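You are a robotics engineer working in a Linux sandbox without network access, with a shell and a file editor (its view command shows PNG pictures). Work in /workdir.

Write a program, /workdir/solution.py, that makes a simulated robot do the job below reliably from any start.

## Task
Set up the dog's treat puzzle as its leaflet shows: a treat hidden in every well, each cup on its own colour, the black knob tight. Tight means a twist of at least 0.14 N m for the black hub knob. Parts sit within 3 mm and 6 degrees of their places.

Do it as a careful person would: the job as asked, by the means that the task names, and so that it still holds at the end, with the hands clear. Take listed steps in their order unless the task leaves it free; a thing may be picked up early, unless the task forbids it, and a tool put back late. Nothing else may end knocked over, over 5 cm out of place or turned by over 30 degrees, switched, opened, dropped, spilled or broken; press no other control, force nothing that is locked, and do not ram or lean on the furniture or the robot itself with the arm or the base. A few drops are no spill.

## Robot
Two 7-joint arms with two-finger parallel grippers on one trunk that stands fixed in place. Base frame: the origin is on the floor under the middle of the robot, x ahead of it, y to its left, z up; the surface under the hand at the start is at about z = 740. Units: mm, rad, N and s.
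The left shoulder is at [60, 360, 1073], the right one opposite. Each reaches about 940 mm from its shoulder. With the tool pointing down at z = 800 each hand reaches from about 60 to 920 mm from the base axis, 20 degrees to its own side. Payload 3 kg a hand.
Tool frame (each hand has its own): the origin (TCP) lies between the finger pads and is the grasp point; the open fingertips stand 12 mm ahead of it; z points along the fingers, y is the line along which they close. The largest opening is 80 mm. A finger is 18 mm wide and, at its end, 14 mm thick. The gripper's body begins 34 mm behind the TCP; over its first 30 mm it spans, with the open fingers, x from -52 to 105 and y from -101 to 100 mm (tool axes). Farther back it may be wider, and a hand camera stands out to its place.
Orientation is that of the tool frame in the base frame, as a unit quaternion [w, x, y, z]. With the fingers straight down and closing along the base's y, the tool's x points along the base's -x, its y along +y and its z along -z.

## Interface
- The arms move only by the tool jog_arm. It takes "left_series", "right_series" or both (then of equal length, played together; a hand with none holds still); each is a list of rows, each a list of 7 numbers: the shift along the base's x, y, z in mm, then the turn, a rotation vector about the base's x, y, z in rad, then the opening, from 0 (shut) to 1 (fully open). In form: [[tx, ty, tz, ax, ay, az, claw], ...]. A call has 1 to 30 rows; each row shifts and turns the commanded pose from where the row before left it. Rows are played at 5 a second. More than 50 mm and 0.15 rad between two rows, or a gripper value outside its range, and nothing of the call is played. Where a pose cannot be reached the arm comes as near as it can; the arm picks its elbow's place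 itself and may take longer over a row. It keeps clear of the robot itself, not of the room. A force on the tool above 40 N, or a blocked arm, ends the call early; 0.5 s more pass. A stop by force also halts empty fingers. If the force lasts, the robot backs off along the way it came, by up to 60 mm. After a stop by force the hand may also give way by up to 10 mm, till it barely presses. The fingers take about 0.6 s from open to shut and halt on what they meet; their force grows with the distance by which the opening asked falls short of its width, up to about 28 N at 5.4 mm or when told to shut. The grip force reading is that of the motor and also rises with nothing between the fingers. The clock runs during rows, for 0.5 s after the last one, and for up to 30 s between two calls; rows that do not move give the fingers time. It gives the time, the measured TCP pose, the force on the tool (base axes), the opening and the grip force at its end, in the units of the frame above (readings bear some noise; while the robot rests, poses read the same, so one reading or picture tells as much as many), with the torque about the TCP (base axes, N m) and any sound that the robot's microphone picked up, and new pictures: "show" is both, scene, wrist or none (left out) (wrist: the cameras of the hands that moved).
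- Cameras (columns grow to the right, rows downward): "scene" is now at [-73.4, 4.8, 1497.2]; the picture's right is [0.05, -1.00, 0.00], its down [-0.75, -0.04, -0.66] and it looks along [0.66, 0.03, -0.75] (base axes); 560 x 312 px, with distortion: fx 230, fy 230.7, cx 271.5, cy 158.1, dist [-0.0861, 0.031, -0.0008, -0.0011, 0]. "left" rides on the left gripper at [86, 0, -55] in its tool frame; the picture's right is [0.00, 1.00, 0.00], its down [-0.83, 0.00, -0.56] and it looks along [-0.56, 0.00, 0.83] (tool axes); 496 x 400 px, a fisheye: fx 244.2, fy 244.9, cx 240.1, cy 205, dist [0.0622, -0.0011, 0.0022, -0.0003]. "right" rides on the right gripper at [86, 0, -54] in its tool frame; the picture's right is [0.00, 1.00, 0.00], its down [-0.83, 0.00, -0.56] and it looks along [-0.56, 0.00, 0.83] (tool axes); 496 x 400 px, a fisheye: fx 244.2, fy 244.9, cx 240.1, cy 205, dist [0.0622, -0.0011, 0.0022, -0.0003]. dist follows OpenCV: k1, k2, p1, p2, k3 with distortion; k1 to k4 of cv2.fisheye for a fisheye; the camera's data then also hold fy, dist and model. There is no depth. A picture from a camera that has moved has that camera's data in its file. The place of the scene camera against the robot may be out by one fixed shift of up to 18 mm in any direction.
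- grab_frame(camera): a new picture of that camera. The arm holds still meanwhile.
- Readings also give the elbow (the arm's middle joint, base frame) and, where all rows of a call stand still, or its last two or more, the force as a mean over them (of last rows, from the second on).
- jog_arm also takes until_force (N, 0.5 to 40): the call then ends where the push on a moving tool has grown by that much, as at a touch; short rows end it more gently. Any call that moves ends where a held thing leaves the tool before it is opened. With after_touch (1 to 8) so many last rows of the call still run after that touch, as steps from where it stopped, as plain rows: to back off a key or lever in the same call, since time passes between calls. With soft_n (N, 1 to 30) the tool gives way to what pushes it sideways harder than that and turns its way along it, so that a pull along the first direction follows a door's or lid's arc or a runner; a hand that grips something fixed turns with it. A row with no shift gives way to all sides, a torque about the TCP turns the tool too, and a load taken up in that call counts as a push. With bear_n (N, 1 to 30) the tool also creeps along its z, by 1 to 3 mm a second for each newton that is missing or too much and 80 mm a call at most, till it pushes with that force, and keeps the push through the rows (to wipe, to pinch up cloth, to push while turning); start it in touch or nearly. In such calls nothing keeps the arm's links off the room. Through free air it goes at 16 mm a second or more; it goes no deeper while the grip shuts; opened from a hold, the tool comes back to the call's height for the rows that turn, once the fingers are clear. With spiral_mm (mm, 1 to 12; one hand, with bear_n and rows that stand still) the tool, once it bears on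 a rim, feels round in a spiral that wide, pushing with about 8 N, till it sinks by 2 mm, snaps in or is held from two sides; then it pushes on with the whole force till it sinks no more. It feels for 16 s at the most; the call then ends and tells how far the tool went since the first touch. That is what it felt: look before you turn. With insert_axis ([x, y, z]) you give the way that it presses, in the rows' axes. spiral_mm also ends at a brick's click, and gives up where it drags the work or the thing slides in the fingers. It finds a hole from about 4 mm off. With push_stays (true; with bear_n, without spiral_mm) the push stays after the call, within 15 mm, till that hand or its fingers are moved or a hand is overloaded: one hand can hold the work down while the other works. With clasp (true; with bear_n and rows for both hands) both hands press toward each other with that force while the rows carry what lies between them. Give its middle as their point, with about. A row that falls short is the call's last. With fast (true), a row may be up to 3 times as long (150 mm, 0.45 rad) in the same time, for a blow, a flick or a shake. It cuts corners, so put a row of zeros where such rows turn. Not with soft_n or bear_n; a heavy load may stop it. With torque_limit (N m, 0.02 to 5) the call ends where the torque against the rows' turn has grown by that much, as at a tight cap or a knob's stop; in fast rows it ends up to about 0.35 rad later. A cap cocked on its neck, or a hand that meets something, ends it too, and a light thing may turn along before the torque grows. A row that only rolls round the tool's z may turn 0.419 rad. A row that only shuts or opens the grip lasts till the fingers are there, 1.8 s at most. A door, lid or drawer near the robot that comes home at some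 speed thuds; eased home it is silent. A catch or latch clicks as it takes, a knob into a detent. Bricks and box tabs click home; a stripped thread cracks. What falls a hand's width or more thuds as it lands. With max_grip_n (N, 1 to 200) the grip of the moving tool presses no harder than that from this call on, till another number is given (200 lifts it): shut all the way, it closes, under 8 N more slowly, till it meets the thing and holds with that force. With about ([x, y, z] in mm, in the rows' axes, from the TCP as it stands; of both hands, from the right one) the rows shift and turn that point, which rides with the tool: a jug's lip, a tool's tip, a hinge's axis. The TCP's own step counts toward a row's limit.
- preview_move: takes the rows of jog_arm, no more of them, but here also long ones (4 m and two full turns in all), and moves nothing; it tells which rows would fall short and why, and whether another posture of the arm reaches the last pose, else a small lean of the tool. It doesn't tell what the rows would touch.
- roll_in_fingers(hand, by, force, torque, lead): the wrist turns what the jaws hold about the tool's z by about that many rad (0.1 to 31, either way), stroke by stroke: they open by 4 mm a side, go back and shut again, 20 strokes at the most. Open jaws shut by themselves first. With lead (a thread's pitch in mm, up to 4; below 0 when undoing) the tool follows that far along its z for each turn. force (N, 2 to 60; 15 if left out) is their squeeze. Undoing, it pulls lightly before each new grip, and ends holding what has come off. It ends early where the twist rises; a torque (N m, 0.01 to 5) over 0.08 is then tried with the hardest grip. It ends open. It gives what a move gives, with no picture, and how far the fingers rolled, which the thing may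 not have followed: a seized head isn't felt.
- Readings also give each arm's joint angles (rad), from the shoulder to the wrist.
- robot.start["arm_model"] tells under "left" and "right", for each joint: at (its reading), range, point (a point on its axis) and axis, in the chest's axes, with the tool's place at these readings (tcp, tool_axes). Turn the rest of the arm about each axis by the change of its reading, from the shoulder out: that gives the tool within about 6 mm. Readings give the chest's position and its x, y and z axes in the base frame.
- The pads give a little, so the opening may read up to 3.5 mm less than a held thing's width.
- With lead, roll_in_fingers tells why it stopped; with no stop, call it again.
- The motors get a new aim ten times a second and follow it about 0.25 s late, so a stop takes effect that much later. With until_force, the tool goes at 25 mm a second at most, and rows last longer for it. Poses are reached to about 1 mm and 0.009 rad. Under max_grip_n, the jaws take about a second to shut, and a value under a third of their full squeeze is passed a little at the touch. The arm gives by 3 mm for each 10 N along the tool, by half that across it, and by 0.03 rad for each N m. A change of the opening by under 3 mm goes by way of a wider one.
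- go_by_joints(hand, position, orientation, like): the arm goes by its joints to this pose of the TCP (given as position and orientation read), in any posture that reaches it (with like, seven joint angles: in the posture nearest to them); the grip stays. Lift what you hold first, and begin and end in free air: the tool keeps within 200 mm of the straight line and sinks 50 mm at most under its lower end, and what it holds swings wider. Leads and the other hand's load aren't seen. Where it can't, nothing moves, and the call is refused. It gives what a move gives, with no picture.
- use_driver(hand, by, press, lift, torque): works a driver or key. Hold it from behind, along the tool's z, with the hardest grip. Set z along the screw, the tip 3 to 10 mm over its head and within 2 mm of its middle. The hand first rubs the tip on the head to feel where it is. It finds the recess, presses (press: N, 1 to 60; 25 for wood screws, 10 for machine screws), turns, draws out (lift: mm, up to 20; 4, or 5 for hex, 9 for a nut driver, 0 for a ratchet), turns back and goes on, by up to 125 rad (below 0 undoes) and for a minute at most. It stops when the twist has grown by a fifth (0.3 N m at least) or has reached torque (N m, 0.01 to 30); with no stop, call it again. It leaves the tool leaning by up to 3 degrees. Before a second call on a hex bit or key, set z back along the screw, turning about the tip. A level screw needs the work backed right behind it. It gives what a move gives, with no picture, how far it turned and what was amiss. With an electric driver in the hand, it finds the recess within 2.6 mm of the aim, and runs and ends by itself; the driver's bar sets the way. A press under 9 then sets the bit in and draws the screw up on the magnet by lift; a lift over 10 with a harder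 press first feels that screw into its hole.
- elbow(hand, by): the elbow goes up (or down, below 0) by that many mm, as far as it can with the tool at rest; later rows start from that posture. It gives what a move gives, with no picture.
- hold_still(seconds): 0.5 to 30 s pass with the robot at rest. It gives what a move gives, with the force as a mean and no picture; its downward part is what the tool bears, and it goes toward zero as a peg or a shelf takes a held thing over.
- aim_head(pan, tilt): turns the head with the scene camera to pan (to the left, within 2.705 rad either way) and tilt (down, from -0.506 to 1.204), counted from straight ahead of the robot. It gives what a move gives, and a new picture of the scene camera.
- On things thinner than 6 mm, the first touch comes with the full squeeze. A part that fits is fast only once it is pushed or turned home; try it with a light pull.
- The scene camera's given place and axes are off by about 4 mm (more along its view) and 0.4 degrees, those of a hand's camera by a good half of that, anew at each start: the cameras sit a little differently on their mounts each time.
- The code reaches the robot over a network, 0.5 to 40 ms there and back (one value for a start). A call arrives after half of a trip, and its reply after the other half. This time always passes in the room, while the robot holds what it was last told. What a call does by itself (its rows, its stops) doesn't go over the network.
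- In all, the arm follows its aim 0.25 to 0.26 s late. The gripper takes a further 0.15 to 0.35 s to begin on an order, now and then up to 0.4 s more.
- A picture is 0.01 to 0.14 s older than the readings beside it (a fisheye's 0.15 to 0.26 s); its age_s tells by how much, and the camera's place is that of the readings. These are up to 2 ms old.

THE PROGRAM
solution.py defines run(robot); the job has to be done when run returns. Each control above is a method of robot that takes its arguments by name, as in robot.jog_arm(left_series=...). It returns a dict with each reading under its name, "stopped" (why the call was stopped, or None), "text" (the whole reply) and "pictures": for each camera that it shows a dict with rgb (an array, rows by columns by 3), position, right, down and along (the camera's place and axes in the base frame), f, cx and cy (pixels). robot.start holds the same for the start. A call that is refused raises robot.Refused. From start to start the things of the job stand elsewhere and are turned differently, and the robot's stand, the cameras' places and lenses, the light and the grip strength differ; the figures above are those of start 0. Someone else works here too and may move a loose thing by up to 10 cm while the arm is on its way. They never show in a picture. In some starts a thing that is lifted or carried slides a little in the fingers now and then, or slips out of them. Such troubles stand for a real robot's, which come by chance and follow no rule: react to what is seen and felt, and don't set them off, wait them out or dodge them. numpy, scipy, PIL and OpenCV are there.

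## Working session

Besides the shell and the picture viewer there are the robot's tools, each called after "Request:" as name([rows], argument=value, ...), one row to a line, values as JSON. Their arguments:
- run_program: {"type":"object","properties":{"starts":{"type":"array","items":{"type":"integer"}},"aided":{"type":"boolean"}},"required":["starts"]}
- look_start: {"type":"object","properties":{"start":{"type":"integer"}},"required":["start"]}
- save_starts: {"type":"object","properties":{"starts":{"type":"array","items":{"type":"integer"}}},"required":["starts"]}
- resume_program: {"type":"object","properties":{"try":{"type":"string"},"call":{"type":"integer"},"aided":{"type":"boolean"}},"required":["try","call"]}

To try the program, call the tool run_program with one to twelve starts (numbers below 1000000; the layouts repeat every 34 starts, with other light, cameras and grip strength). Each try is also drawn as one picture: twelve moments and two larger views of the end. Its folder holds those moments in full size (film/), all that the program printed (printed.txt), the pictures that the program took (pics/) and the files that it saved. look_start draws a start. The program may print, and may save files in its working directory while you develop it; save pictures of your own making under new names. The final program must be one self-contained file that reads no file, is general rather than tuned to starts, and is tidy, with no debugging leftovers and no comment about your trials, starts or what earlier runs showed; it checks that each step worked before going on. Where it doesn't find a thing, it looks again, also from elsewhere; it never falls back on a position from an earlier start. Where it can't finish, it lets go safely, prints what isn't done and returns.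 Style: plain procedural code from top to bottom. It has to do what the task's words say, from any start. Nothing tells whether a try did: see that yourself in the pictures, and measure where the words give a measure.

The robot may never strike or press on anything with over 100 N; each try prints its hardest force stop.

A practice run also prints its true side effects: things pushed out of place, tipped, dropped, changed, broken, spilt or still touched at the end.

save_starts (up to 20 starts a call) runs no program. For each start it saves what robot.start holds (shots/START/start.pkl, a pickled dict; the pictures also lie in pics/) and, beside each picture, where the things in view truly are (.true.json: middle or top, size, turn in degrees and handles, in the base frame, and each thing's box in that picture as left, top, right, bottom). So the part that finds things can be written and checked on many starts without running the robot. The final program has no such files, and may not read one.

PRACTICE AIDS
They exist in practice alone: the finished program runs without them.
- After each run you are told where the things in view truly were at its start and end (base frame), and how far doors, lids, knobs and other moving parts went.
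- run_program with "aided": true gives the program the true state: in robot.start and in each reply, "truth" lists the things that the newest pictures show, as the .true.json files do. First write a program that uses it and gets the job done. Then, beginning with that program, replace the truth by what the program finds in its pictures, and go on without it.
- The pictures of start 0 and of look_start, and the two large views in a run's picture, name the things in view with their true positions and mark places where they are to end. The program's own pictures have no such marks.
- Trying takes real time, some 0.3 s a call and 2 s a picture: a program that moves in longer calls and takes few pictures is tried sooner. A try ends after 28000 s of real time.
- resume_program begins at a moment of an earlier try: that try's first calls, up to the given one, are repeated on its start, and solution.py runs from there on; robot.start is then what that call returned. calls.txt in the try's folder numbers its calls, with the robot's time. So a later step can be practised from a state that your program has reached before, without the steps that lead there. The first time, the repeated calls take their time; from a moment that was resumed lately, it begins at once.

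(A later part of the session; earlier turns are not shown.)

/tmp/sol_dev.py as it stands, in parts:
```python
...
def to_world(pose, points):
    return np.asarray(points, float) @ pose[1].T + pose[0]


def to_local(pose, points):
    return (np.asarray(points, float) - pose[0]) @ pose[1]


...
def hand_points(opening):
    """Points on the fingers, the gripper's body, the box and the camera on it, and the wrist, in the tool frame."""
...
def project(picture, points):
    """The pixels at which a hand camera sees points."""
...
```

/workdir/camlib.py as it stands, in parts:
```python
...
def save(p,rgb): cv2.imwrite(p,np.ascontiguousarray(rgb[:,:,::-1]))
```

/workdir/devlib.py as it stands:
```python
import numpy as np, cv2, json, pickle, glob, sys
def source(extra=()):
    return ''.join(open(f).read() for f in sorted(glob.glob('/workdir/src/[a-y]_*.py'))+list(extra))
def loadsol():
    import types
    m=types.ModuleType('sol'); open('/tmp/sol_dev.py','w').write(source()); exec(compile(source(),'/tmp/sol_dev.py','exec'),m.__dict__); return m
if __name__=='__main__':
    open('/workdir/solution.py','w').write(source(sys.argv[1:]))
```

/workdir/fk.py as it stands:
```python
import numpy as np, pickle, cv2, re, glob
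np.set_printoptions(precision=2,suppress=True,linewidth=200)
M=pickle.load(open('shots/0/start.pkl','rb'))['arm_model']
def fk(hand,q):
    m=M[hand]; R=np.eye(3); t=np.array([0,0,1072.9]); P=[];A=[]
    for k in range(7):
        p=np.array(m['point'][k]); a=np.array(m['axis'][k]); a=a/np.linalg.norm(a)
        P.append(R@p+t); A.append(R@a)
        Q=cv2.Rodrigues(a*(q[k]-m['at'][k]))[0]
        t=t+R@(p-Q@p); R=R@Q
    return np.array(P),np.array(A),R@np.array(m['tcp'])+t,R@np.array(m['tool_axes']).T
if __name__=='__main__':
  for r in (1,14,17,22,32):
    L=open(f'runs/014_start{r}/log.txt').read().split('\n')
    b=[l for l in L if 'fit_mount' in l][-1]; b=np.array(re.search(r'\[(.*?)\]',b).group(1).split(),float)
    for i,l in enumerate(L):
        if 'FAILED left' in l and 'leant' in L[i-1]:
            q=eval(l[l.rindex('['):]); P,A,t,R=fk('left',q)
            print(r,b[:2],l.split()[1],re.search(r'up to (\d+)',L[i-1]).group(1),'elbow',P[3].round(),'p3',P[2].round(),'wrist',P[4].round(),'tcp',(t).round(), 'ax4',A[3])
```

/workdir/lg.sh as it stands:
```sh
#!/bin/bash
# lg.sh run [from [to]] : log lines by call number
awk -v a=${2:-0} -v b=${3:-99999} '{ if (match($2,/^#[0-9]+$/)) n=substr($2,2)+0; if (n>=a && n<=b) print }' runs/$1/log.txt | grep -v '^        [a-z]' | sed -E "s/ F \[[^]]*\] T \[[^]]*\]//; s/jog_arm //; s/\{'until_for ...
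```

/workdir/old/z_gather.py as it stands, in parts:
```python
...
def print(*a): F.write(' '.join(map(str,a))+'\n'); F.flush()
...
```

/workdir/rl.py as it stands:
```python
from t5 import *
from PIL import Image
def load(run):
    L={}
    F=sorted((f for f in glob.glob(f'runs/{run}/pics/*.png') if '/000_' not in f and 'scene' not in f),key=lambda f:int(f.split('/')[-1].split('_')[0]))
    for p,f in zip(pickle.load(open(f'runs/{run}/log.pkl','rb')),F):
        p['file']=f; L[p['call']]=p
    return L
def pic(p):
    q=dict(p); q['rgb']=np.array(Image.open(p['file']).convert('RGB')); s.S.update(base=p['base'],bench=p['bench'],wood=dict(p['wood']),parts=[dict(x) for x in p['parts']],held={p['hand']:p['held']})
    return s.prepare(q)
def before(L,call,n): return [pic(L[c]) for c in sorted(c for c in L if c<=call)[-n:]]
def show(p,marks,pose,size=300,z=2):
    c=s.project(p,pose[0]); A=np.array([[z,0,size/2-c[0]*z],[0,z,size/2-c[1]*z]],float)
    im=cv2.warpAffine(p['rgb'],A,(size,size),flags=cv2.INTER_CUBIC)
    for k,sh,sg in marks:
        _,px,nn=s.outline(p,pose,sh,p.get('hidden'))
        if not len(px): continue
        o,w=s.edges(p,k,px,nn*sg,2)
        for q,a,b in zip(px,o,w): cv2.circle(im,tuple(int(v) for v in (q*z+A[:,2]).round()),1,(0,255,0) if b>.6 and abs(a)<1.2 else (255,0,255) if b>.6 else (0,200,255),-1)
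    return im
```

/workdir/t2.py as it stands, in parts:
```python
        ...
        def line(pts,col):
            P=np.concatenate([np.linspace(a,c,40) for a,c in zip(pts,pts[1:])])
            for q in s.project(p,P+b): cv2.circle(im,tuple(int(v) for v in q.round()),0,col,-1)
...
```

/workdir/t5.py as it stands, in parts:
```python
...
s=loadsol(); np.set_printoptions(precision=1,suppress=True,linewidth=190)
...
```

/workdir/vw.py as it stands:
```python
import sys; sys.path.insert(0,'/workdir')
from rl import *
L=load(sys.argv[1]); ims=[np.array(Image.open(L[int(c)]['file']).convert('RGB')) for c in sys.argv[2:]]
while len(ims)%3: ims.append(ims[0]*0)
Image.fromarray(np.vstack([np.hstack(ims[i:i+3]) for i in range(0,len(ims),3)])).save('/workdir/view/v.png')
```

```bash
cd /workdir; cat t21.py t11.py t5.py; W=210 ./lg.sh 018_start44 380 470 | head -70
```

```text
import devlib,pickle,numpy as np,re,time,types
from fk import fk
np.set_printoptions(precision=2,suppress=True,linewidth=200)
s=devlib.loadsol()
st=pickle.load(open('shots/22/start.pkl','rb'))
s.S.update(robot=types.SimpleNamespace(start=st),reading=dict(st),held=dict(left=None,right=None),opening=dict(left=60,right=60),parts=[])
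from scipy.spatial.transform import Rotation
def setq(q,hand='left'):
    _,_,p,R=s.arm(hand,np.array([q])); x,y,z,w=Rotation.from_matrix(R[0]).as_quat()
    s.S['reading'].update({hand+'_joint angles':list(q),hand+'_position':p[0],hand+'_orientation':[w,x,y,z]})
if __name__=='__main__':
  for r in (1,14,17,22,32):
    L=open(f'runs/014_start{r}/log.txt').read().split('\n')
    b=[l for l in L if 'fit_mount' in l][-1]; b=np.array(re.search(r'\[(.*?)\]',b).group(1).split(),float)
    s.S['bench']=s.S['base']=(b,np.eye(3))
    for i,l in enumerate(L):
        if 'FAILED left' in l and 'leant' in L[i-1]:
            q=eval(l[l.rindex('['):]); setq(q)
            m=re.search(r'\(\[(.*?)\] l(\d+) y(\S+)\)',l); end=(b+np.array(m.group(1).split(),float),s.turn(s.Z*float(m.group(3))*s.DEG)@s.DOWN)
            t=time.time(); path=s.path_through('left',s.route('left',end),48); sw=s.swing_for('left',path); t=time.time()-t
            dev=None
            if sw is not None and len(sw):
                Q=np.vstack([q,sw]); dev=np.linalg.norm(s.arm('left',(Q[1:]+Q[:-1])/2)[2]-s.tool('left')[0],axis=1)
            print(r,s.elbow_room('left',np.array([q])),len(path),None if sw is None else sw[-1:],dev,f'{t:.3f}')
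from devlib import *; from lay import base; from truthlib import truth
import time, multiprocessing as mp
s=loadsol(); np.set_printoptions(precision=0,suppress=True,linewidth=190); S=s.S
def kind_of(name):
    w=name.split(); return w[0] if w[-1]=='cup' else w[-1]
PL=[('treat',(*w,-9)) for w in s.WELLS]+[('cover',(-50,y,15)) for y in (95,-95)]+[('peg',(*h,6)) for h in s.PEG_HOLES]+[('wheel',(0,0,10)),('knob',(0,0,37))]+[(k,(*v,17)) for k,v in zip(s.CUPS,s.RING_WELLS)]
def lean(R): return round(np.degrees(np.arccos(min(1,-R[2,2]))))
def one(i):
    t0=time.time(); rng=np.random.default_rng(i); b=np.r_[base(i),776]; S['bench']=S['base']=(b,np.eye(3)); S['parts']=[]; S['working']='left'; out=[]
    for t in truth(i):
        k=kind_of(t['name'])
        if k not in s.SHAPE: continue
        c=np.array(t['centre'],float); tl=np.radians(t['tilt']); R=s.turn(s.Z*np.radians(t['yaw']+90)) if k in s.ORIENTED else np.eye(3)
        if tl>.05:
            az=0 if c[0]>b[0] else np.pi
            if k=='peg': az=np.radians(t['yaw']-90)
            R=s.turn(s.turn(s.Z*az)@s.Y*tl)@R
        S['parts'].append(dict(kind=k,pose=s.tidied(k,(c,R)),place=None))
    for k,at in PL:
        goal=s.compose(S['base'],(np.array(at,float),np.eye(3))); part=min(s.loose(k),key=lambda p:np.linalg.norm(p['pose'][0]-goal[0])); msg=''
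        for step in range(3):
            plan=s.make_plan(part,goal); c=part['pose'][0]-b
            if not plan: msg+=f' NO PLAN {c} t{np.degrees(s.tilt_of(part["pose"])):.0f}'; break
            hold=plan['hold']; sk=np.degrees(np.arcsin(abs(plan['grip'][1][:,1]@part['pose'][1][:,2]))); others=s.surroundings(part); plan['spot']=plan['relay'] and plan['relay'][0]; h=plan['hand']; S['working']=h
            cost,rel=s.best_release(h,k,hold,*(plan['relay'] or (goal,None)),others); T=s.compose(rel,s.inverse(hold))
            tilt=np.degrees(s.tilt_of(part['pose']))
            if plan['spot'] or lean(T[1])>(23 if k in s.CUPS else 1) or plan['opening']<s.WIDTH[k]+14:
                msg+=f" [{h[0]} {c[:2]} t{tilt:.0f} pick{lean(plan['grip'][1])} put{lean(T[1])} sl{np.degrees(s.tilt_of(rel)):.0f}"+(f' sk{sk:.0f}' if sk>1 else '')+(' narrow' if plan['opening']<s.WIDTH[k]+14 else '')+(f" via{(plan['spot'][0]-b)[:2]}]" if plan['spot'] else ']')
            if not plan['spot']: break
            part['pose']=plan['spot'] if s.tilt_of(rel)<1 else s.tidied(k,rel)
        part['place']=at; part['pose']=s.shifted(goal,s.X*100*(k=='cover'))
        if msg: out.append(k+msg)
    return i,b,round(time.time()-t0),out
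if __name__=='__main__':
  with mp.Pool(2) as pool:
    for i,b,t,out in pool.imap(one,[int(a) for a in sys.argv[1:]] or range(34)): print(i,b[:2],f'{t}s',*out,sep=' | ',flush=True)
from devlib import *; from lay import base
import time, os, camlib as cl, multiprocessing as mp
s=loadsol(); np.set_printoptions(precision=1,suppress=True,linewidth=190)
def kind_of(name):
    w=name.split(); return w[0] if w[-1]=='cup' else w[-1]
def dataset(n):
    L=pickle.load(open(f'data/g{n}.pkl','rb')); b=np.r_[base(n%34),776]; s.S.update(wood={},parts=[],deck=776); B=(b,np.eye(3)); s.S['bench']=s.S['base']=B
    M=pickle.load(open(f'data/m{n}.pkl','rb'))
    for p in L: p['pose']=s.compose(p['pose'],M[p['hand']][1])
    return L,M
def crop(p,kind,pose,size=150,z=3):
    c=s.project(p,pose[0]); A=np.array([[z,0,size/2-c[0]*z],[0,z,size/2-c[1]*z]],float)
    im=cv2.warpAffine(p['rgb'],A,(size,size),flags=cv2.INTER_CUBIC)
    for _,sh,_ in s.MARKS[kind]:
        for q in s.outline(p,pose,sh)[1]: cv2.circle(im,tuple(int(v) for v in (q*z+A[:,2]).round()),0,(0,255,255),-1)
    return im
def sheet(T,name,w=12):
    T=T+[T[0]*0]*(-len(T)%w); cl.save(name,np.vstack([np.hstack(T[i:i+w]) for i in range(0,len(T),w)]))
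ALL=(69,70,73,75,77,82,83,90,95,96,100,101)
def one(n):
    E=[]; bad=[]; out=[]
    L,M=dataset(n); C=[p for p in L if p['tag']=='close']; G={}
    for p in C: G.setdefault(id(p['extra']),[]).append(p)
    for P in G.values():
        t=P[0]['extra']; k=kind_of(t['name']); P=P[:2]
        t=min([u for u in P[-1]['truth'] if u['name']==t['name']] or [t],key=lambda u:np.linalg.norm(np.subtract(u['centre'],t['centre']))); c=np.array(t['centre'])
        s.S['bench']=s.S['base']=s.shifted(M[P[0]['hand']][0],s.Z)
        for p in P: s.prepare(p)
        F=s.find_parts(P,c,30,[k])
        if not F: out.append(f'{n} {k} {c} NOT FOUND'); bad+=[crop(p,k,(c,np.eye(3)),160,2) for p in P]; continue
        f=min(F,key=lambda f:np.linalg.norm(f['pose'][0]-c)); e=f['pose'][0]-c; tl=np.degrees(s.tilt_of(f['pose'])); 
        if k=='treat': tl=min(tl,180-tl)
        dy=s.wrap(np.degrees(s.lean_and_yaw(f['pose'][1])[1])-t['yaw']-90,180) if k in('cover','wheel') else 0
        fill=s.filled(s.MARKS[k],P,f['pose'])
        E.append(((k if k not in('red','green') else 'rg',t['tilt']>3),[*e,tl-t['tilt'],dy,(f['score']-.2-fill),fill]))
        if np.linalg.norm(e)>2.2 or abs(tl-t['tilt'])>5 or abs(dy)>4 or (f['score']-.2-fill)<.6 or not f['sure']:
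            out.append(f"{n} {k} {c} {e} tilt {t['tilt']} {tl:.0f} dy {dy:.0f} q {(f['score']-.2-fill):.2f} {fill:.2f}"); bad+=[crop(p,k,f['pose'],160,2) for p in P]
        for p in P:
            for q in ('colour','light','cues'): del p[q]
    return E,bad,out
if __name__=='__main__':
    for a in sys.argv[1:]: exec(a)
    E={}; bad=[]; t0=time.time()
    with mp.Pool(2) as pool:
        for e,b,out in pool.imap(one,ALL):
            bad+=b
            for o in out: print(o)
            for k,v in e: E.setdefault(k,[]).append(v)
    np.set_printoptions(precision=2)
    for k,v in sorted(E.items()): print(k,len(v),np.median(v,0),np.std(v,0)[:5],np.min(v,0)[5:])
    if bad: sheet(bad,'view/a.png',10)
    print(time.time()-t0)
#383 update -> 
#383 survey -> None
#390 follow_base -> True [655.1 155.5 776. ] y-0.66 [85 83]
#390 offset_of -> treat None [41 30] fill0.30 goal-true err[ 2.1 -1.4 0. ] t0 y88.0
#393 follow_base -> True [654.8 155.1 776. ] y-0.51 [76 75]
#393 offset_of -> treat None [28 46] fill0.41 goal-true err[ 1.8 -1.6 0. ] t0 y88.0
#396 follow_base -> True [654.4 154.8 776. ] y-0.64 [82 69]
#396 offset_of -> treat ([-3. 1. -1.1] l2 y-0.0) [51 31] fill0.65 goal-true err[ 1.4 -2. 0. ] t0 y88.0
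#396 bring treat [-69.6 -34. -9. ] barred 0
#402 inspect -> left treat([-212.6 -96.1 -24.9] l89 y-177.0) s2.01 err[ 0.1 -0.1 0.1] t90 y-87.0
#402 make_plan -> left ([-216.8 -96.3 -18.1] l44 y-177.0) o40 [([-240. -80. -28.] l0 y0.0) [-30 -15.0 0 15.0 30]]
#405 still_there -> [-0.8 0. -0.5] err[-0.7 -0.1 -0.3] t90 y-87.0 [90 92 95] fill0.90
#411 pick -> True w20.1 [treat ([-1.8 0. 8.3] l45 y-0.0)]
#412 put_down left ([-240. -80. -25.7] l15 y-90.0) ([-240. -80. -28.] l0 y0.0)
#415 swing_elbow -> left 2 [0.98, 0.45, -0.21, 2.39, -2.01, 0.53, -0.34] got [0.965, 0.232, -0.222, 2.487, -1.843, 0.508, -0.588]
#417 check_hold -> ([-1.6 -0.1 8.4] l45 y0.0) pitch-45.4 err[-0.4 -1. 0.2] t16 y-29.0 [99] [99] [98] [8]
#421 > uf2 [-239.8 -74.9 -19.6] w 20.1 TOUCH 
#421 lower -> -0.4 ([-240. -80. -25.7] l15 y-90.0) xy[ 0.1 -0.6]
#423 bring treat [-69.6 -34. -9. ] barred 0
#423 travel -> FAILED left ([-234.8 148. 474. ] l0 y0.0) ([-239.8 -75.2 25.6] l31 y-90.3) [-0.033, 0.613, 0.316, 2.276, -1.993, -0.374, 0.684]
#424 PREVIEW right hand would fall short: row 9, 10, 11, 12 (row 9: the arm would meet the other arm; short by 40.0 mm and 0.07 rad; no clear posture reaches the last pose from here)
#425 PREVIEW right hand would fall short: row 9, 10, 11, 12, 13 (row 9: the arm would meet the other arm; short by 36.0 mm and 0.052 rad; no clear posture reaches the last pose from here)
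#426 PREVIEW right hand would fall short: row 9, 10, 11, 12 (row 9: the arm would meet the other arm; short by 35.0 mm and 0.052 rad; no clear posture reaches the last pose from here)
#427 PREVIEW right hand would fall short: row 9, 10, 11, 12, 13 (row 9: the arm would meet the other arm; short by 31.0 mm and 0.052 rad; no clear posture reaches the last pose from here)
#428 PREVIEW right hand would fall short: row 9, 10, 11, 12 (row 9: the arm would meet the other arm; short by 60.0 mm and 0.07 rad; no clear posture reaches the last pose from here)
#429 PREVIEW right hand would fall short: row 9, 10, 11, 12, 13 (row 9: the arm would meet the other arm; short by 23.0 mm and 0.017 rad; no clear posture reaches the last pose from here)
#430 PREVIEW right hand would fall short: row 9, 10, 11, 12 (row 9: the arm would meet the other arm; short by 20.0 mm and 0.017 rad; no clear posture reaches the last pose from here)
#431 PREVIEW right hand would fall short: row 9, 10, 11, 12, 13, 14 (row 9: the arm would meet the other arm; short by 27.0 mm and 0.017 rad; no clear posture reaches the last pose from here)
#432 PREVIEW right hand would fall short: row 9, 10, 11, 12 (row 9: the arm would meet the other arm; short by 15.0 mm and 0.035 rad; no clear posture reaches the last pose from here)
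#433 PREVIEW right hand would fall short: row 9, 10, 11, 12, 13 (row 9: the arm would meet the other arm; short by 22.0 mm and 0.052 rad; no clear posture reaches the last pose from here)
#434 PREVIEW right hand would fall short: row 10, 11, 12, 13 (row 10: the arm would meet the other arm; short by 60.0 mm and 0.122 rad; no clear posture reaches the last pose from here)
#435 PREVIEW right hand would fall short: row 9, 10, 11, 12, 13 (row 9: the arm would meet the other arm; short by 6.0 mm and 0.017 rad; no clear posture reaches the last pose from here)
#436 PREVIEW right hand would fall short: row 9, 10, 11, 12, 13 (row 9: the arm would meet the other arm; short by 25.0 mm and 0.0 rad; no clear posture reaches the last pose from here)
#437 PREVIEW right hand would fall short: row 10, 11, 12, 13 (row 10: the arm would meet the other arm; short by 54.0 mm and 0.0 rad; no clear posture reaches the last pose from here)
#438 PREVIEW right hand would fall short: row 9, 10, 11, 12 (row 9: the arm would meet the other arm; short by 11.0 mm and 0.0 rad; no clear posture reaches the last pose from here)
#439 PREVIEW right hand would fall short: row 9, 10, 11, 12, 13, 14 (row 9: the arm would meet the other arm; short by 30.0 mm and 0.0 rad; no clear posture reaches the last pose from here)
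#440 PREVIEW right hand would fall short: row 9, 10, 11, 12 (row 9: the arm would meet the other arm; short by 36.0 mm and 0.07 rad; no clear posture reaches the last pose from here)
#441 PREVIEW right hand would fall short: row 9, 10, 11, 12 (row 9: the arm would meet the other arm; short by 30.0 mm and 0.035 rad; no clear posture reaches the last pose from here)
#442 PREVIEW right hand would fall short: row 9, 10, 11, 12 (row 9: the arm would meet the other arm; short by 13.0 mm and 0.035 rad; no clear posture reaches the last pose from here)
#443 PREVIEW right hand would fall short: row 9, 10, 11, 12, 13 (row 9: the arm would meet the other arm; short by 9.0 mm and 0.017 rad; no clear posture reaches the last pose from here)
#444 PREVIEW right hand would fall short: row 9, 10, 11, 12, 13 (row 9: the arm would meet the other arm; short by 6.0 mm and 0.017 rad; no clear posture reaches the last pose from here)
#445 PREVIEW right hand would fall short: row 10, 11, 12, 13 (row 10: the arm would meet the other arm; short by 42.0 mm and 0.105 rad; no clear posture reaches the last pose from here)
#446 PREVIEW right hand would fall short: row 9, 10, 11, 12, 13 (row 9: the arm would meet the other arm; short by 24.0 mm and 0.0 rad; no clear posture reaches the last pose from here)
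#447 PREVIEW right hand would fall short: row 9, 10, 11, 12 (row 9: the arm would meet the other arm; short by 7.0 mm and 0.0 rad; no clear posture reaches the last pose from here)
#448 PREVIEW right hand would fall short: row 10, 11, 12 (row 10: the arm would meet the other arm; short by 59.0 mm and 0.035 rad; no clear posture reaches the last pose from here)
#449 PREVIEW right hand would fall short: row 10, 11, 12, 13, 14 (row 10: the arm would meet the other arm; short by 58.0 mm and 0.0 rad; no clear posture reaches the last pose from here)
#450 PREVIEW right hand would fall short: row 10, 11, 12, 13 (row 10: the arm would meet the other arm; short by 51.0 mm and 0.105 rad; no clear posture reaches the last pose from here)
#451 PREVIEW right hand would fall short: row 9, 10, 11, 12 (row 9: the arm would meet the other arm; short by 13.0 mm and 0.0 rad; no clear posture reaches the last pose from here)
#452 PREVIEW right hand would fall short: row 9, 10, 11, 12 (row 9: the arm would meet the other arm; short by 17.0 mm and 0.052 rad; no clear posture reaches the last pose from here)
#453 PREVIEW right hand would fall short: row 9, 10, 11, 12, 13 (row 9: the arm would meet the other arm; short by 3.0 mm and 0.017 rad; no clear posture reaches the last pose from here)
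#454 PREVIEW right hand would fall short: row 9, 10, 11, 12, 13 (row 9: the arm would meet the other arm; short by 10.0 mm and 0.035 rad; no clear posture reaches the last pose from here)
#455 PREVIEW right hand would fall short: row 9, 10, 11, 12 (row 9: the arm would meet the other arm; short by 6.0 mm and 0.017 rad; no clear posture reaches the last pose from here)
#456 PREVIEW right hand would fall short: row 9, 10, 11, 12, 13 (row 9: the arm would meet the other arm; short by 5.0 mm and 0.0 rad; no clear posture reaches the last pose from here)
#457 PREVIEW right hand would fall short: row 10, 11, 12 (row 10: the arm would meet the other arm; short by 47.0 mm and 0.052 rad; no clear posture reaches the last pose from here)
#458 PREVIEW right hand would fall short: row 10, 11, 12 (row 10: the arm would meet the other arm; short by 53.0 mm and 0.052 rad; no clear posture reaches the last pose from here)
#459 PREVIEW right hand would fall short: row 9, 10, 11, 12, 13 (row 9: the arm would meet the other arm; short by 6.0 mm and 0.0 rad; no clear posture reaches the last pose from here)
#460 PREVIEW right hand would fall short: row 9, 10, 11, 12, 13 (row 9: the arm would meet the other arm; short by 33.0 mm and 0.017 rad; no clear posture reaches the last pose from here)
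#461 PREVIEW right hand would fall short: row 10, 11, 12, 13 (row 10: the arm would meet the other arm; short by 36.0 mm and 0.087 rad; no clear posture reaches the last pose from here)
#462 PREVIEW right hand would fall short: row 10, 11, 12 (row 10: the arm would meet the other arm; short by 33.0 mm and 0.017 rad; no clear posture reaches the last pose from here)
#463 PREVIEW right hand would fall short: row 9, 10, 11, 12, 13 (row 9: the arm would meet the other arm; short by 12.0 mm and 0.0 rad; no clear posture reaches the last pose from here)
#464 PREVIEW right hand would fall short: row 10, 11, 12, 13 (row 10: the arm would meet the other arm; short by 31.0 mm and 0.122 rad; no clear posture reaches the last pose from here)
#465 PREVIEW right hand would fall short: row 10, 11, 12, 13 (row 10: the arm would meet the other arm; short by 52.0 mm and 0.192 rad; no clear posture reaches the last pose from here)
#466 PREVIEW right hand would fall short: row 10, 11, 12, 13, 14 (row 10: the arm would meet the other arm; short by 42.0 mm and 0.157 rad; no clear posture reaches the last pose from here)
#467 PREVIEW right hand would fall short: row 10, 11, 12 (row 10: the arm would meet the other arm; short by 41.0 mm and 0.175 rad; no clear posture reaches the last pose from here)
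#468 PREVIEW right hand would fall short: row 10, 11, 12, 13 (row 10: the arm would meet the other arm; short by 30.0 mm and 0.07 rad; no clear posture reaches the last pose from here)
#469 PREVIEW right hand would fall short: row 10, 11, 12, 13 (row 10: the arm would meet the other arm; short by 30.0 mm and 0.087 rad; no clear posture reaches the last pose from here)
#470 PREVIEW right hand would fall short: row 10, 11, 12, 13 (row 10: the arm would meet the other arm; short by 42.0 mm and 0.122 rad; no clear posture reaches the last pose from here)
```

```bash
cd /workdir; W=210 ./lg.sh 018_start45 320 470 | grep -v PREVIEW | head -70; python3 -c "
import pickle
d=pickle.load(open('shots/0/start.pkl','rb'))
for h in ('left','right'):
    print(h,d['arm_model'][h]['range'])
print(d['arm_model']['left'])
"
```

```text
#323 still_there -> [-0.8 -0.4 -0.4] err[-0.7 -0.3 -0.7] t90 y-91.0 [80 59 74] fill0.87
#327 pick -> True w19.9 [treat ([-1.7 0. 7.1] l45 y0.0)]
#328 put_down left ([-240.1 159.8 -24.1] l30 y-75.0) ([-240.1 159.8 -28. ] l0 y0.0)
#332 swing_elbow -> left 3 [1.36, 0.63, -0.76, 2.36, -2.74, 0.31, 0.39] got [1.503, 0.433, -0.984, 2.414, -2.63, 0.202, 0.129]
#334 check_hold -> ([-1. -0. 8.1] l45 y0.0) pitch-45.1 err[ 0.4 -1.4 -1.4] t30 y21.0 [83] [85] [83] [12]
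#340 > uf2 [-240.4 163.1 -17.7] w 19.9 TOUCH 
#340 lower -> -1.1 ([-240.1 159.8 -24.1] l30 y-75.0) xy[0.5 0.3]
#342 bring treat [-69.6 34. -9. ] barred 0
#348 inspect -> left treat([-241.9 165.7 -28. ] l0 y0.0) s1.91 err[-0.4 -0.6 -0.3] t0 y22.0
#348 make_plan -> left ([-241.9 165.7 -16. ] l0 y-75.0) o40 None
#348 make_plan -> left ([-241.9 165.7 -16. ] l0 y-45.0) o40 None
#348 make_plan -> left ([-241.9 165.7 -16. ] l0 y-105.0) o40 None
#348 make_plan -> left ([-241.9 165.7 -16. ] l0 y-15.0) o40 None
#348 make_plan -> left ([-241.9 165.7 -16. ] l0 y-135.0) o40 None
#348 make_plan -> right ([-241.9 165.7 -16. ] l0 y105.0) o40 None
#348 travel -> FAILED left ([-284.5 298.3 474.3] l0 y0.0) ([-194.9 146.1 79. ] l20 y-93.7) [0.752, 0.438, -0.459, 2.107, -2.475, -0.347, 1.272]
#349 make_plan -> right ([-241.9 165.7 -16. ] l0 y75.0) o40 None
#350 make_plan -> right ([-241.9 165.7 -16. ] l0 y135.0) o40 None
#351 make_plan -> right ([-241.9 165.7 -16. ] l0 y45.0) o40 None
#352 make_plan -> right ([-241.9 165.7 -16. ] l0 y165.0) o40 None
#353 make_plan -> right ([-241.9 165.7 -16. ] l0 y15.0) o40 None
#354 make_plan -> right ([-241.9 165.7 -16. ] l0 y-165.0) o40 None
#355 make_plan -> right ([-241.9 165.7 -16. ] l0 y-15.0) o40 None
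#356 make_plan -> left ([-241.9 165.7 -16. ] l0 y15.0) o40 None
#357 make_plan -> left ([-241.9 165.7 -16. ] l0 y-165.0) o40 None
#357 make_plan -> left ([-241.9 165.7 -16. ] l0 y45.0) o40 None
#357 make_plan -> left ([-241.9 165.7 -16. ] l0 y165.0) o40 None
#357 make_plan -> right ([-241.9 165.7 -16. ] l0 y-135.0) o40 None
#357 travel -> FAILED left ([-284.5 298.3 474.3] l0 y0.0) ([-195. 145.9 78.9] l20 y-93.7) [0.752, 0.438, -0.459, 2.107, -2.475, -0.347, 1.272]
#358 make_plan -> right ([-241.9 164.1 -16.3] l15 y90.0) o40 None
#359 make_plan -> right ([-241.9 167.2 -16.3] l15 y90.0) o40 None
#360 make_plan -> right ([-242.6 167. -16.3] l15 y120.0) o40 None
#361 make_plan -> right ([-241.1 164.3 -16.3] l15 y120.0) o40 None
#362 make_plan -> right ([-242.6 164.3 -16.3] l15 y60.0) o40 None
#363 make_plan -> right ([-241.1 167. -16.3] l15 y60.0) o40 None
#364 make_plan -> right ([-243.2 166.4 -16.3] l15 y150.0) o40 None
#365 make_plan -> right ([-240.5 164.9 -16.3] l15 y150.0) o40 None
#366 make_plan -> right ([-240.5 166.4 -16.3] l15 y30.0) o40 None
#367 make_plan -> right ([-243.2 164.9 -16.3] l15 y30.0) o40 None
#368 make_plan -> right ([-243.4 165.7 -16.3] l15 y180.0) o40 None
#369 make_plan -> right ([-240.3 165.7 -16.3] l15 y180.0) o40 None
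#370 make_plan -> left ([-241.1 164.3 -16.3] l15 y-60.0) o40 None
#371 make_plan -> left ([-242.6 167. -16.3] l15 y-60.0) o40 None
#374 still_there -> [ 0.1 0.1 -0.1] err[-0.2 -0.6 -0.5] t0 y22.0 [97 82 80] fill0.75
#378 pick -> True w20.2 [treat ([ 1.5 -0. 12. ] l15 y-60.0)]
#378 put_away left ([-69.3 34.8 -9. ] l0 y-0.0) ([-241.9 165.7 -28. ] l0 y-0.0)
#379 put_down left ([-240.1 159.8 -28. ] l0 y-15.0) ([-240.1 159.8 -28. ] l0 y0.0)
#382 swing_elbow -> left 2 [0.19, 0.56, 0.07, 2.14, -2.63, -0.3, 1.86] got [0.384, 0.403, -0.131, 2.161, -2.583, -0.457, 1.871]
#384 check_hold -> ([ 1.2 -0.1 11.7] l15 y-60.0) pitch-15.1 err[ 0.2 -0.1 -0.1] t0 y7.0 [81] [86] [18] [14]
#387 > uf2 [-240.2 161. -16.5] w 20.2 TOUCH 
#387 lower -> -0.1 ([-240.1 159.8 -28. ] l0 y-15.0) xy[ 0.3 -0.8]
#389 put_away -> None
#389 bring treat [-69.6 34. -9. ] barred 32
#395 inspect -> left treat([-240.2 159. -28. ] l0 y0.0) s1.86 err[-0.8 -0.3 -0.3] t0 y7.0
#395 make_plan -> left ([-240.2 157.5 -16.2] l15 y-90.0) o40 None
#395 make_plan -> left ([-240.2 160.6 -16.2] l15 y-90.0) o40 None
#398 swing_elbow -> left 1 [0.55, 0.43, -0.18, 2.06, -2.86, -0.33, 1.65] got [0.737, 0.435, -0.443, 2.098, -2.501, -0.361, 1.3]
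#400 swing_elbow -> left 1 [0.56, 0.42, -0.19, 2.05, -2.86, -0.34, 1.66] got [0.607, 0.422, -0.26, 2.065, -2.751, -0.342, 1.548]
#402 still_there -> [-0. -0. -0.2] err[-0.8 -0.3 -0.6] t0 y7.0 [99 77 72] fill0.66
#408 pick -> True w20.2 [treat ([ 1.4 -0. 11.4] l15 y-90.0)]
#408 put_away left ([-69.3 34.8 -9. ] l0 y-0.0) ([-240.2 159. -28. ] l0 y0.0)
#409 put_down left ([-240.1 119.8 -28. ] l0 y15.0) ([-240.1 119.8 -28. ] l0 y0.0)
#411 check_hold -> ([ 1.3 -0.3 11.5] l15 y-90.0) pitch-15.3 err[0.3 0.1 0.1] t0 y22.0 [96] [96] [96] [9]
#416 > uf2 [-240.5 121.3 -16.9] w 20.2 TOUCH 
#416 lower -> -0.3 ([-240.1 119.8 -28. ] l0 y15.0) xy[-0.1 -0.3]
#418 put_away -> None
#418 bring treat [-69.6 34. -9. ] barred 34
#426 swing_elbow -> left 1 [1.2, 0.4, -0.76, 2.22, -2.3, -0.38, 1.6] got [1.168, 0.394, -0.712, 2.21, -2.361, -0.367, 1.662]
#428 inspect -> left treat([-240.4 119.8 -28. ] l0 y0.0) s2.02 err[-0.9 -0.5 -0.3] t0 y22.0
#428 make_plan -> left ([-240.4 119.8 -16. ] l0 y-75.0) o40 None
left [[-2.86234, 2.86234], [-1.72788, 1.72788], [-2.86234, 2.86234], [0.10472, 3.03687], [-2.86234, 2.86234], [-0.57596, 3.12414], [-3.64774, 2.07694]]
right [[-2.86234, 2.86234], [-1.72788, 1.72788], [-2.86234, 2.86234], [0.10472, 3.03687], [-2.86234, 2.86234], [-0.57596, 3.12414], [-3.64774, 2.07694]]
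{'at': [0.04294, -0.14294, -0.02548, 2.28167, -0.00436, 1.00269, 0.01972], 'range': [[-2.86234, 2.86234], [-1.72788, 1.72788], [-2.86234, 2.86234], [0.10472, 3.03687], [-2.86234, 2.86234], [-0.57596, 3.12414], [-3.64774, 2.07694]], 'point': [[60.0, 360.0, 0.0], [60.0, 360.0, 0.0], [15.0, 361.9, 312.8], [96.7, 360.5, 324.5], [464.7, 353.6, 187.5], [464.7, 353.6, 187.5], [552.7, 351.8, 80.5]], 'axis': [[0.0, 0.0, -1.0], [0.0429, 0.9991, 0.0], [0.1424, -0.0061, -0.9898], [0.0176, 0.9998, -0.0036], [-0.8428, 0.0168, 0.5379], [0.0199, 0.9998, 0.0], [-0.0001, 0.0, 1.0]], 'slides': [False, False, False, False, False, False, False], 'tcp': [552.7, 351.8, -19.5], 'tool_axes': [[-1.0, 0.0002, -0.0001], [0.0002, 1.0, 0.0], [0.0001, 0.0, -1.0]]}
```

```bash
cd /workdir; for r in 45 49 59; do echo == $r; grep -n 'STOP' runs/018_start$r/log.txt | grep -v TOUCH | cut -c1-420; done
```

```text
== 45
548: 975.3 #757    > jog_arm {} [-239.5   19.    61.6] F [0.6, -1.4, -0.7] T [0.04, 0.0, -0.02] w 60.0 | STOP stops so far: 1, the hardest at 40 N / stopped in row 3 (right hand): the force on the tool passed its limit at 40 N (the readings are from after the stop) (hand on the other arm); the commanded pose is now the measured one
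565: 982.2 #777    > jog_arm {} [-252.7   28.5   66.7] F [2.0, -0.1, -0.6] T [0.08, 0.09, 0.05] w 60.0 | STOP stops so far: 2, the hardest at 48 N / stopped in row 3 (left hand): the force on the tool passed its limit at 48 N (the readings are from after the stop) (hand on the other arm); the commanded pose is now the measured one
577: 987.5 #791    > jog_arm {} [-260.7   38.3   75.6] F [0.6, -0.2, -1.1] T [0.04, -0.01, 0.01] w 60.0 | STOP stops so far: 3, the hardest at 48 N / stopped in row 4 (left hand): the force on the tool passed its limit at 44 N (the readings are from after the stop) (hand on the other arm); the commanded pose is now the measured one
589: 991.5 #804    > jog_arm {} [-268.5   46.3   74.6] F [0.4, -0.4, -1.1] T [0.01, 0.0, 0.02] w 60.0 | STOP stops so far: 4, the hardest at 48 N / stopped in row 4 (left hand): the force on the tool passed its limit at 45 N (the readings are from after the stop) (hand on the other arm); the commanded pose is now the measured one
877:1897.5 #1275    > jog_arm {} [193.7 375.4 103.2] F [-4.7, -2.1, 1.1] T [0.16, -0.34, 0.24] w 60.1 | STOP stops so far: 5, the hardest at 48 N / stopped in row 11 (left hand): the force on the tool passed its limit at 40 N (the readings are from after the stop); the commanded pose is now the measured one
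== 49
38: 165.7 #112 > jog_arm {} [49.3 96.  23.5] F [-0.3, -0.1, 0.9] T [-0.02, -0.01, 0.02] w 31.4 | STOP stops so far: 1, the hardest at 40 N / stopped in row 1 (left hand): the force on the tool passed its limit at 40 N (the readings are from after the stop); the commanded pose is now the measured one
220: 936.6 #606  > roll_in_fingers {'hand': 'left', 'by': 31, 'force': 20, 'torque': 0.2, 'lead': 1.2} [-1.5 -0.  34. ] F [-0.6, 0.4, -0.3] T [-0.01, 0.0, 0.01] w 42.7 | STOP stops so far: 1, the hardest at 40 N / fingers rolled: 5.637 / strokes: 4 / stopped: the twist at the wrist rose to the torque asked for
669:2634.4 #1635    > jog_arm {} [200.7 371.2  79.4] F [-0.3, -0.6, -0.3] T [0.02, -0.01, 0.0] w 59.7 | STOP stops so far: 2, the hardest at 40 N / stopped in row 20 (left hand): the force on the tool passed its limit at 40 N (the readings are from after the stop); the commanded pose is now the measured one
== 59
101: 440.2 #369 > jog_arm {} [-70.9  33.   19.7] F [0.0, -0.4, 0.2] T [0.03, 0.01, -0.01] w 27.3 | STOP stops so far: 1, the hardest at 40 N / stopped in row 1 (right hand): the force on the tool passed its limit at 40 N (the readings are from after the stop); the commanded pose is now the measured one
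219: 951.6 #637  > roll_in_fingers {'hand': 'left', 'by': 31, 'force': 20, 'torque': 0.2, 'lead': 1.2} [-1.8  0.1 35.6] F [0.9, -0.2, 0.6] T [0.02, 0.02, -0.01] w 45.7 | STOP stops so far: 1, the hardest at 40 N / fingers rolled: 1.937 / strokes: 3 / stopped: the twist at the wrist rose to the torque asked for
```

```bash
cd /workdir; W=230 ./lg.sh 018_start49 95 125; echo; W=230 ./lg.sh 018_start59 355 380; echo; W=230 ./lg.sh 018_start45 1262 1282 | grep -v PREVIEW; echo;  W=230 ./lg.sh 018_start49 1628 1640 | grep -v PREVIEW
```

```text
#106 check_hold -> ([-1.2 -0. 11.8] l0 y-45.0) pitch-0.1 err[-0.6 0.1 -0.4] t0 y-151.0 [93] [94] [95] [3]
#106 follow_base -> True [704.8 101.3 775.9] y-0.02 [79]
#111 lower -> 0.2 ([49.9 94.8 11.5] l0 y-15.0) xy[ 0.1 -0.2]
#112 > {} [49.3 96. 23.5] w 31.4 | STOP stops so far: 1, the hardest at 40 N / stopped in row 1 (left hand): the force on the tool passed its limit at 40 N (the readings are from after the stop); the commanded pose is now the meas
#119 follow_base -> True [704.8 101.6 775.9] y0.03 [79 78]
#119 offset_of -> treat ([-0.2 -1.3 -0.2] l1 y-0.0) [52 78] fill0.95 goal-true err[-0.3 0.6 -0.1] t0 y-152.0
#119 bring treat [ 50 -95 -9] barred 0
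#125 inspect -> left treat([-147.3 -215.6 -19. ] l0 y0.0) s2.04 err[-0.4 -0.1 -0.1] t0 y-65.0
#125 make_plan -> left ([-147.3 -215.6 -7. ] l0 y-45.0) o40 None

#361 check_hold -> ([-0.2 -0.4 12. ] l0 y105.0) pitch-0.2 err[ 0.2 -0.4 0.2] t0 y-160.0 [86] [92] [90] [89]
#361 follow_base -> True [705.8 -48.6 775.9] y0.08 [78]
#368 lower -> 0.1 ([-69.8 34. 7.5] l0 y-29.9) xy[-0.4 -1. ]
#369 > {} [-70.9 33. 19.7] w 27.3 | STOP stops so far: 1, the hardest at 40 N / stopped in row 1 (right hand): the force on the tool passed its limit at 40 N (the readings are from after the stop); the commanded pose is now the me
#376 follow_base -> True [706. -48.8 775.9] y-0.00 [77 72]
#376 offset_of -> treat ([ 0.3 -0.9 -1.1] l1 y0.0) [54 67] fill0.75 goal-true err[ 0.4 0.2 -0.1] t0 y-160.0
#376 review

#1274 swing_elbow -> left 1 [0.33, 1.12, -0.55, 0.96, 0.53, 1.18, -0.18] got [0.316, 1.11, -0.531, 0.96, 0.51, 1.176, -0.173]
#1275 > {} [193.7 375.4 103.2] w 60.1 | STOP stops so far: 5, the hardest at 48 N / stopped in row 11 (left hand): the force on the tool passed its limit at 40 N (the readings are from after the stop); the commanded pose is now th
#1275 travel -> FAILED left ([202.5 383.5 106.2] l20 y-47.0) ([193.7 375.4 103.2] l19 y-41.8) [0.211, 1.08, -0.396, 1.033, 0.471, 0.773, -0.949]

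#1630 follow_base -> True [703.6 103.3 775.9] y-0.04 [74 85]
#1630 offset_of -> peg ([-0.8 4.9 2.1] l1 y0.0) [88 82] fill0.97 goal-true err[ 0.7 -5.7 -0.1] t15 y-10.0
#1630 check -> NOT SET peg (12, 95, 6)
#1630 search peg
#1630 survey
#1635 > {} [200.7 371.2 79.4] w 59.7 | STOP stops so far: 2, the hardest at 40 N / stopped in row 20 (left hand): the force on the tool passed its limit at 40 N (the readings are from after the stop); the commanded pose is now the
#1635 travel -> FAILED left ([204.1 370.4 82.8] l20 y-40.0) ([200.7 371.2 79.4] l19 y-34.9) [-0.201, 1.171, 0.131, 0.869, -0.147, 0.78, -0.691]
```

```bash
cd /workdir; sed -n '108,114p' runs/018_start49/calls.txt | cut -c1-600; sed -n '365,371p' runs/018_start59/calls.txt | cut -c1-600
```

```text
108 161.1 s jog_arm
109 162.0 s jog_arm
110 162.9 s jog_arm
111 164.6 s jog_arm
112 165.7 s jog_arm
113 167.5 s jog_arm
114 167.6 s preview_move
365 435.2 s jog_arm
366 436.1 s jog_arm
367 437.0 s jog_arm
368 439.1 s jog_arm
369 440.2 s jog_arm
370 441.5 s jog_arm
371 441.7 s preview_move
```

```bash
cd /workdir; export OMP_NUM_THREADS=1; python3 -c "
from rl import *
for r,a,b in (('018_start45',1265,1285),('018_start49',1630,1645)):
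    L=load(r); print([(c,L[c]['hand'],np.round(L[c]['tool'][0]-L[c]['bench'][0])) for c in L if a<c<b])
"; python3 vw.py 018_start49 1636 2>&1 | tail -1; ls runs/018_start49/film | head -20
```

```text
[(1267, 'right', array([-309., -199.,  201.])), (1271, 'left', array([140., 330.,  89.])), (1276, 'left', array([194., 375., 103.])), (1279, 'left', array([ 30., 201., 199.]))]
[(1633, 'left', array([104., 376.,  64.])), (1636, 'left', array([201., 371.,  79.])), (1639, 'left', array([ 30., 201., 201.])), (1642, 'left', array([-140.,  199.,  200.]))]
00_0s.png
01_53s.png
02_134s.png
03_262s.png
04_402s.png
05_614s.png
06_898s.png
07_1110s.png
08_1371s.png
09_1875s.png
10_2319s.png
11_2752s.png
```

View /workdir/start0/pics/000_scene.png

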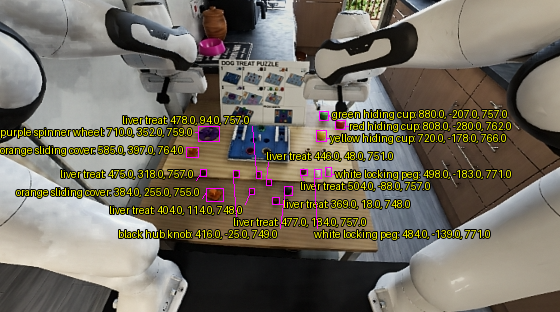

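```bash
cd /workdir; export OMP_NUM_THREADS=1; python3 -c "
from rl import *
A=load('018_start49'); B=load('018_start45')
ims=[np.array(Image.open(x['file']).convert('RGB')) for x in (A[1633],A[1636],A[1639],B[1271],B[1276],B[1279])]
Image.fromarray(np.vstack([np.hstack(ims[:3]),np.hstack(ims[3:])])).save('view/v.png')
print(Image.open('runs/018_start49/film/09_1875s.png').size)
"
```

```text
(640, 400)
```

View /workdir/view/v.png

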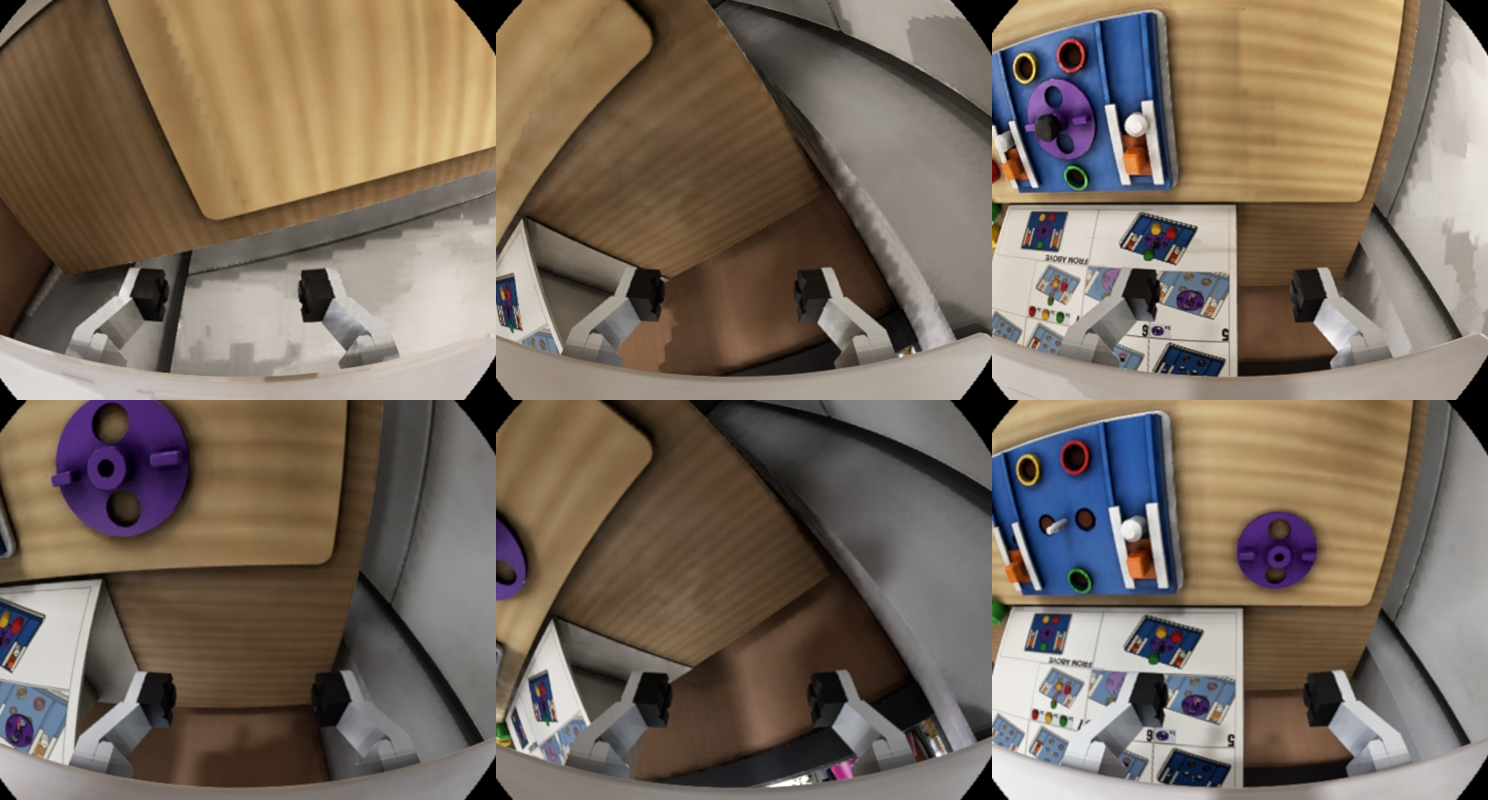

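```bash
cd /workdir; python3 -c "
from PIL import Image; import numpy as np,glob
F=sorted(glob.glob('runs/018_start49/film/*.png')); G=sorted(glob.glob('runs/018_start45/film/*.png'))
ims=[np.array(Image.open(f).convert('RGB')) for f in (F[0],F[10],G[1],G[-1])]
Image.fromarray(np.vstack([np.hstack(ims[:2]),np.hstack(ims[2:])])).save('view/v.png')
"; ls runs/018_start49
```

```text
calls.txt
film
film.png
log.pkl
log.txt
pics
printed.txt
solution.py
```

View /workdir/view/v.png

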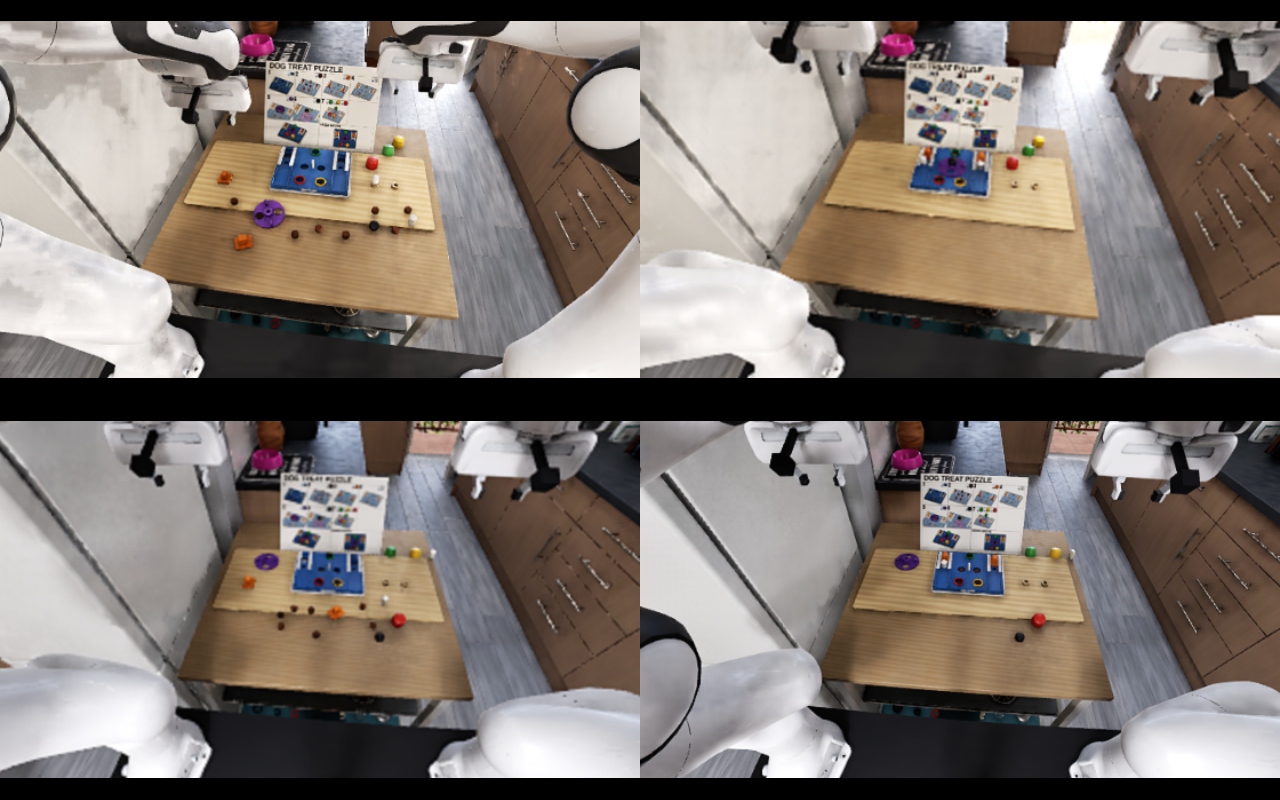

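```bash
cd /workdir; export OMP_NUM_THREADS=1; cat > t25.py <<'E'
from rl import *
np.set_printoptions(precision=0,suppress=True,linewidth=190)
A=load('018_start49'); B=load('018_start45')
ims=[]
for P in (A[1633],A[1636],A[1639],B[1271],B[1276],B[1279]):
    p=pic(P); b=P['bench']
    # panorama about the vertical: columns bearing, rows elevation
    az=np.radians(np.linspace(120,-10,520)); el=np.radians(np.linspace(-20,-85,260))
    d=np.stack([np.cos(el)[:,None]*np.cos(az),np.cos(el)[:,None]*np.sin(az),np.sin(el)[:,None]+0*az],-1)
    px=s.project(p,p['pose'][0]+d*100).astype(np.float32)
    im=cv2.remap(p['rgb'],px,None,1)
    for a in range(0,120,10):
        x=int((120-a)*4); cv2.line(im,(x,0),(x,8),(255,0,0)); cv2.putText(im,str(a),(x-8,20),0,.35,(255,0,0))
    ims.append(im); print(s.to_local(b,p['pose'][0]))
    if P in () : pass
for P in (A[1636],B[1276]):
    h=s.to_local(P['bench'],s.to_world(P['tool'],s.hand_points(60))); print(h[np.argsort(-h[:,1]-h[:,0]*.5)[:5]]); print(h[np.argsort(-h[:,1])[:3]])
Image.fromarray(np.vstack([np.hstack(ims[:3]),np.hstack(ims[3:])])).save('view/v.png')
E
sed -i '/if P in/d' t25.py; python3 t25.py
```

```text
[ 75. 296. 120.]
[118. 421. 112.]
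[-55. 204. 256.]
[ 57. 330. 140.]
[118. 429. 131.]
[-53. 200. 251.]
[[229. 464. 128.]
 [239. 456. 131.]
 [218. 466. 147.]
 [250. 448. 135.]
 [260. 441. 138.]]
[[218. 466. 147.]
 [211. 465. 169.]
 [204. 464. 189.]]
[[233. 464. 152.]
 [222. 467. 171.]
 [242. 455. 155.]
 [215. 467. 193.]
 [252. 446. 159.]]
[[208. 467. 214.]
 [215. 467. 193.]
 [222. 467. 171.]]
```

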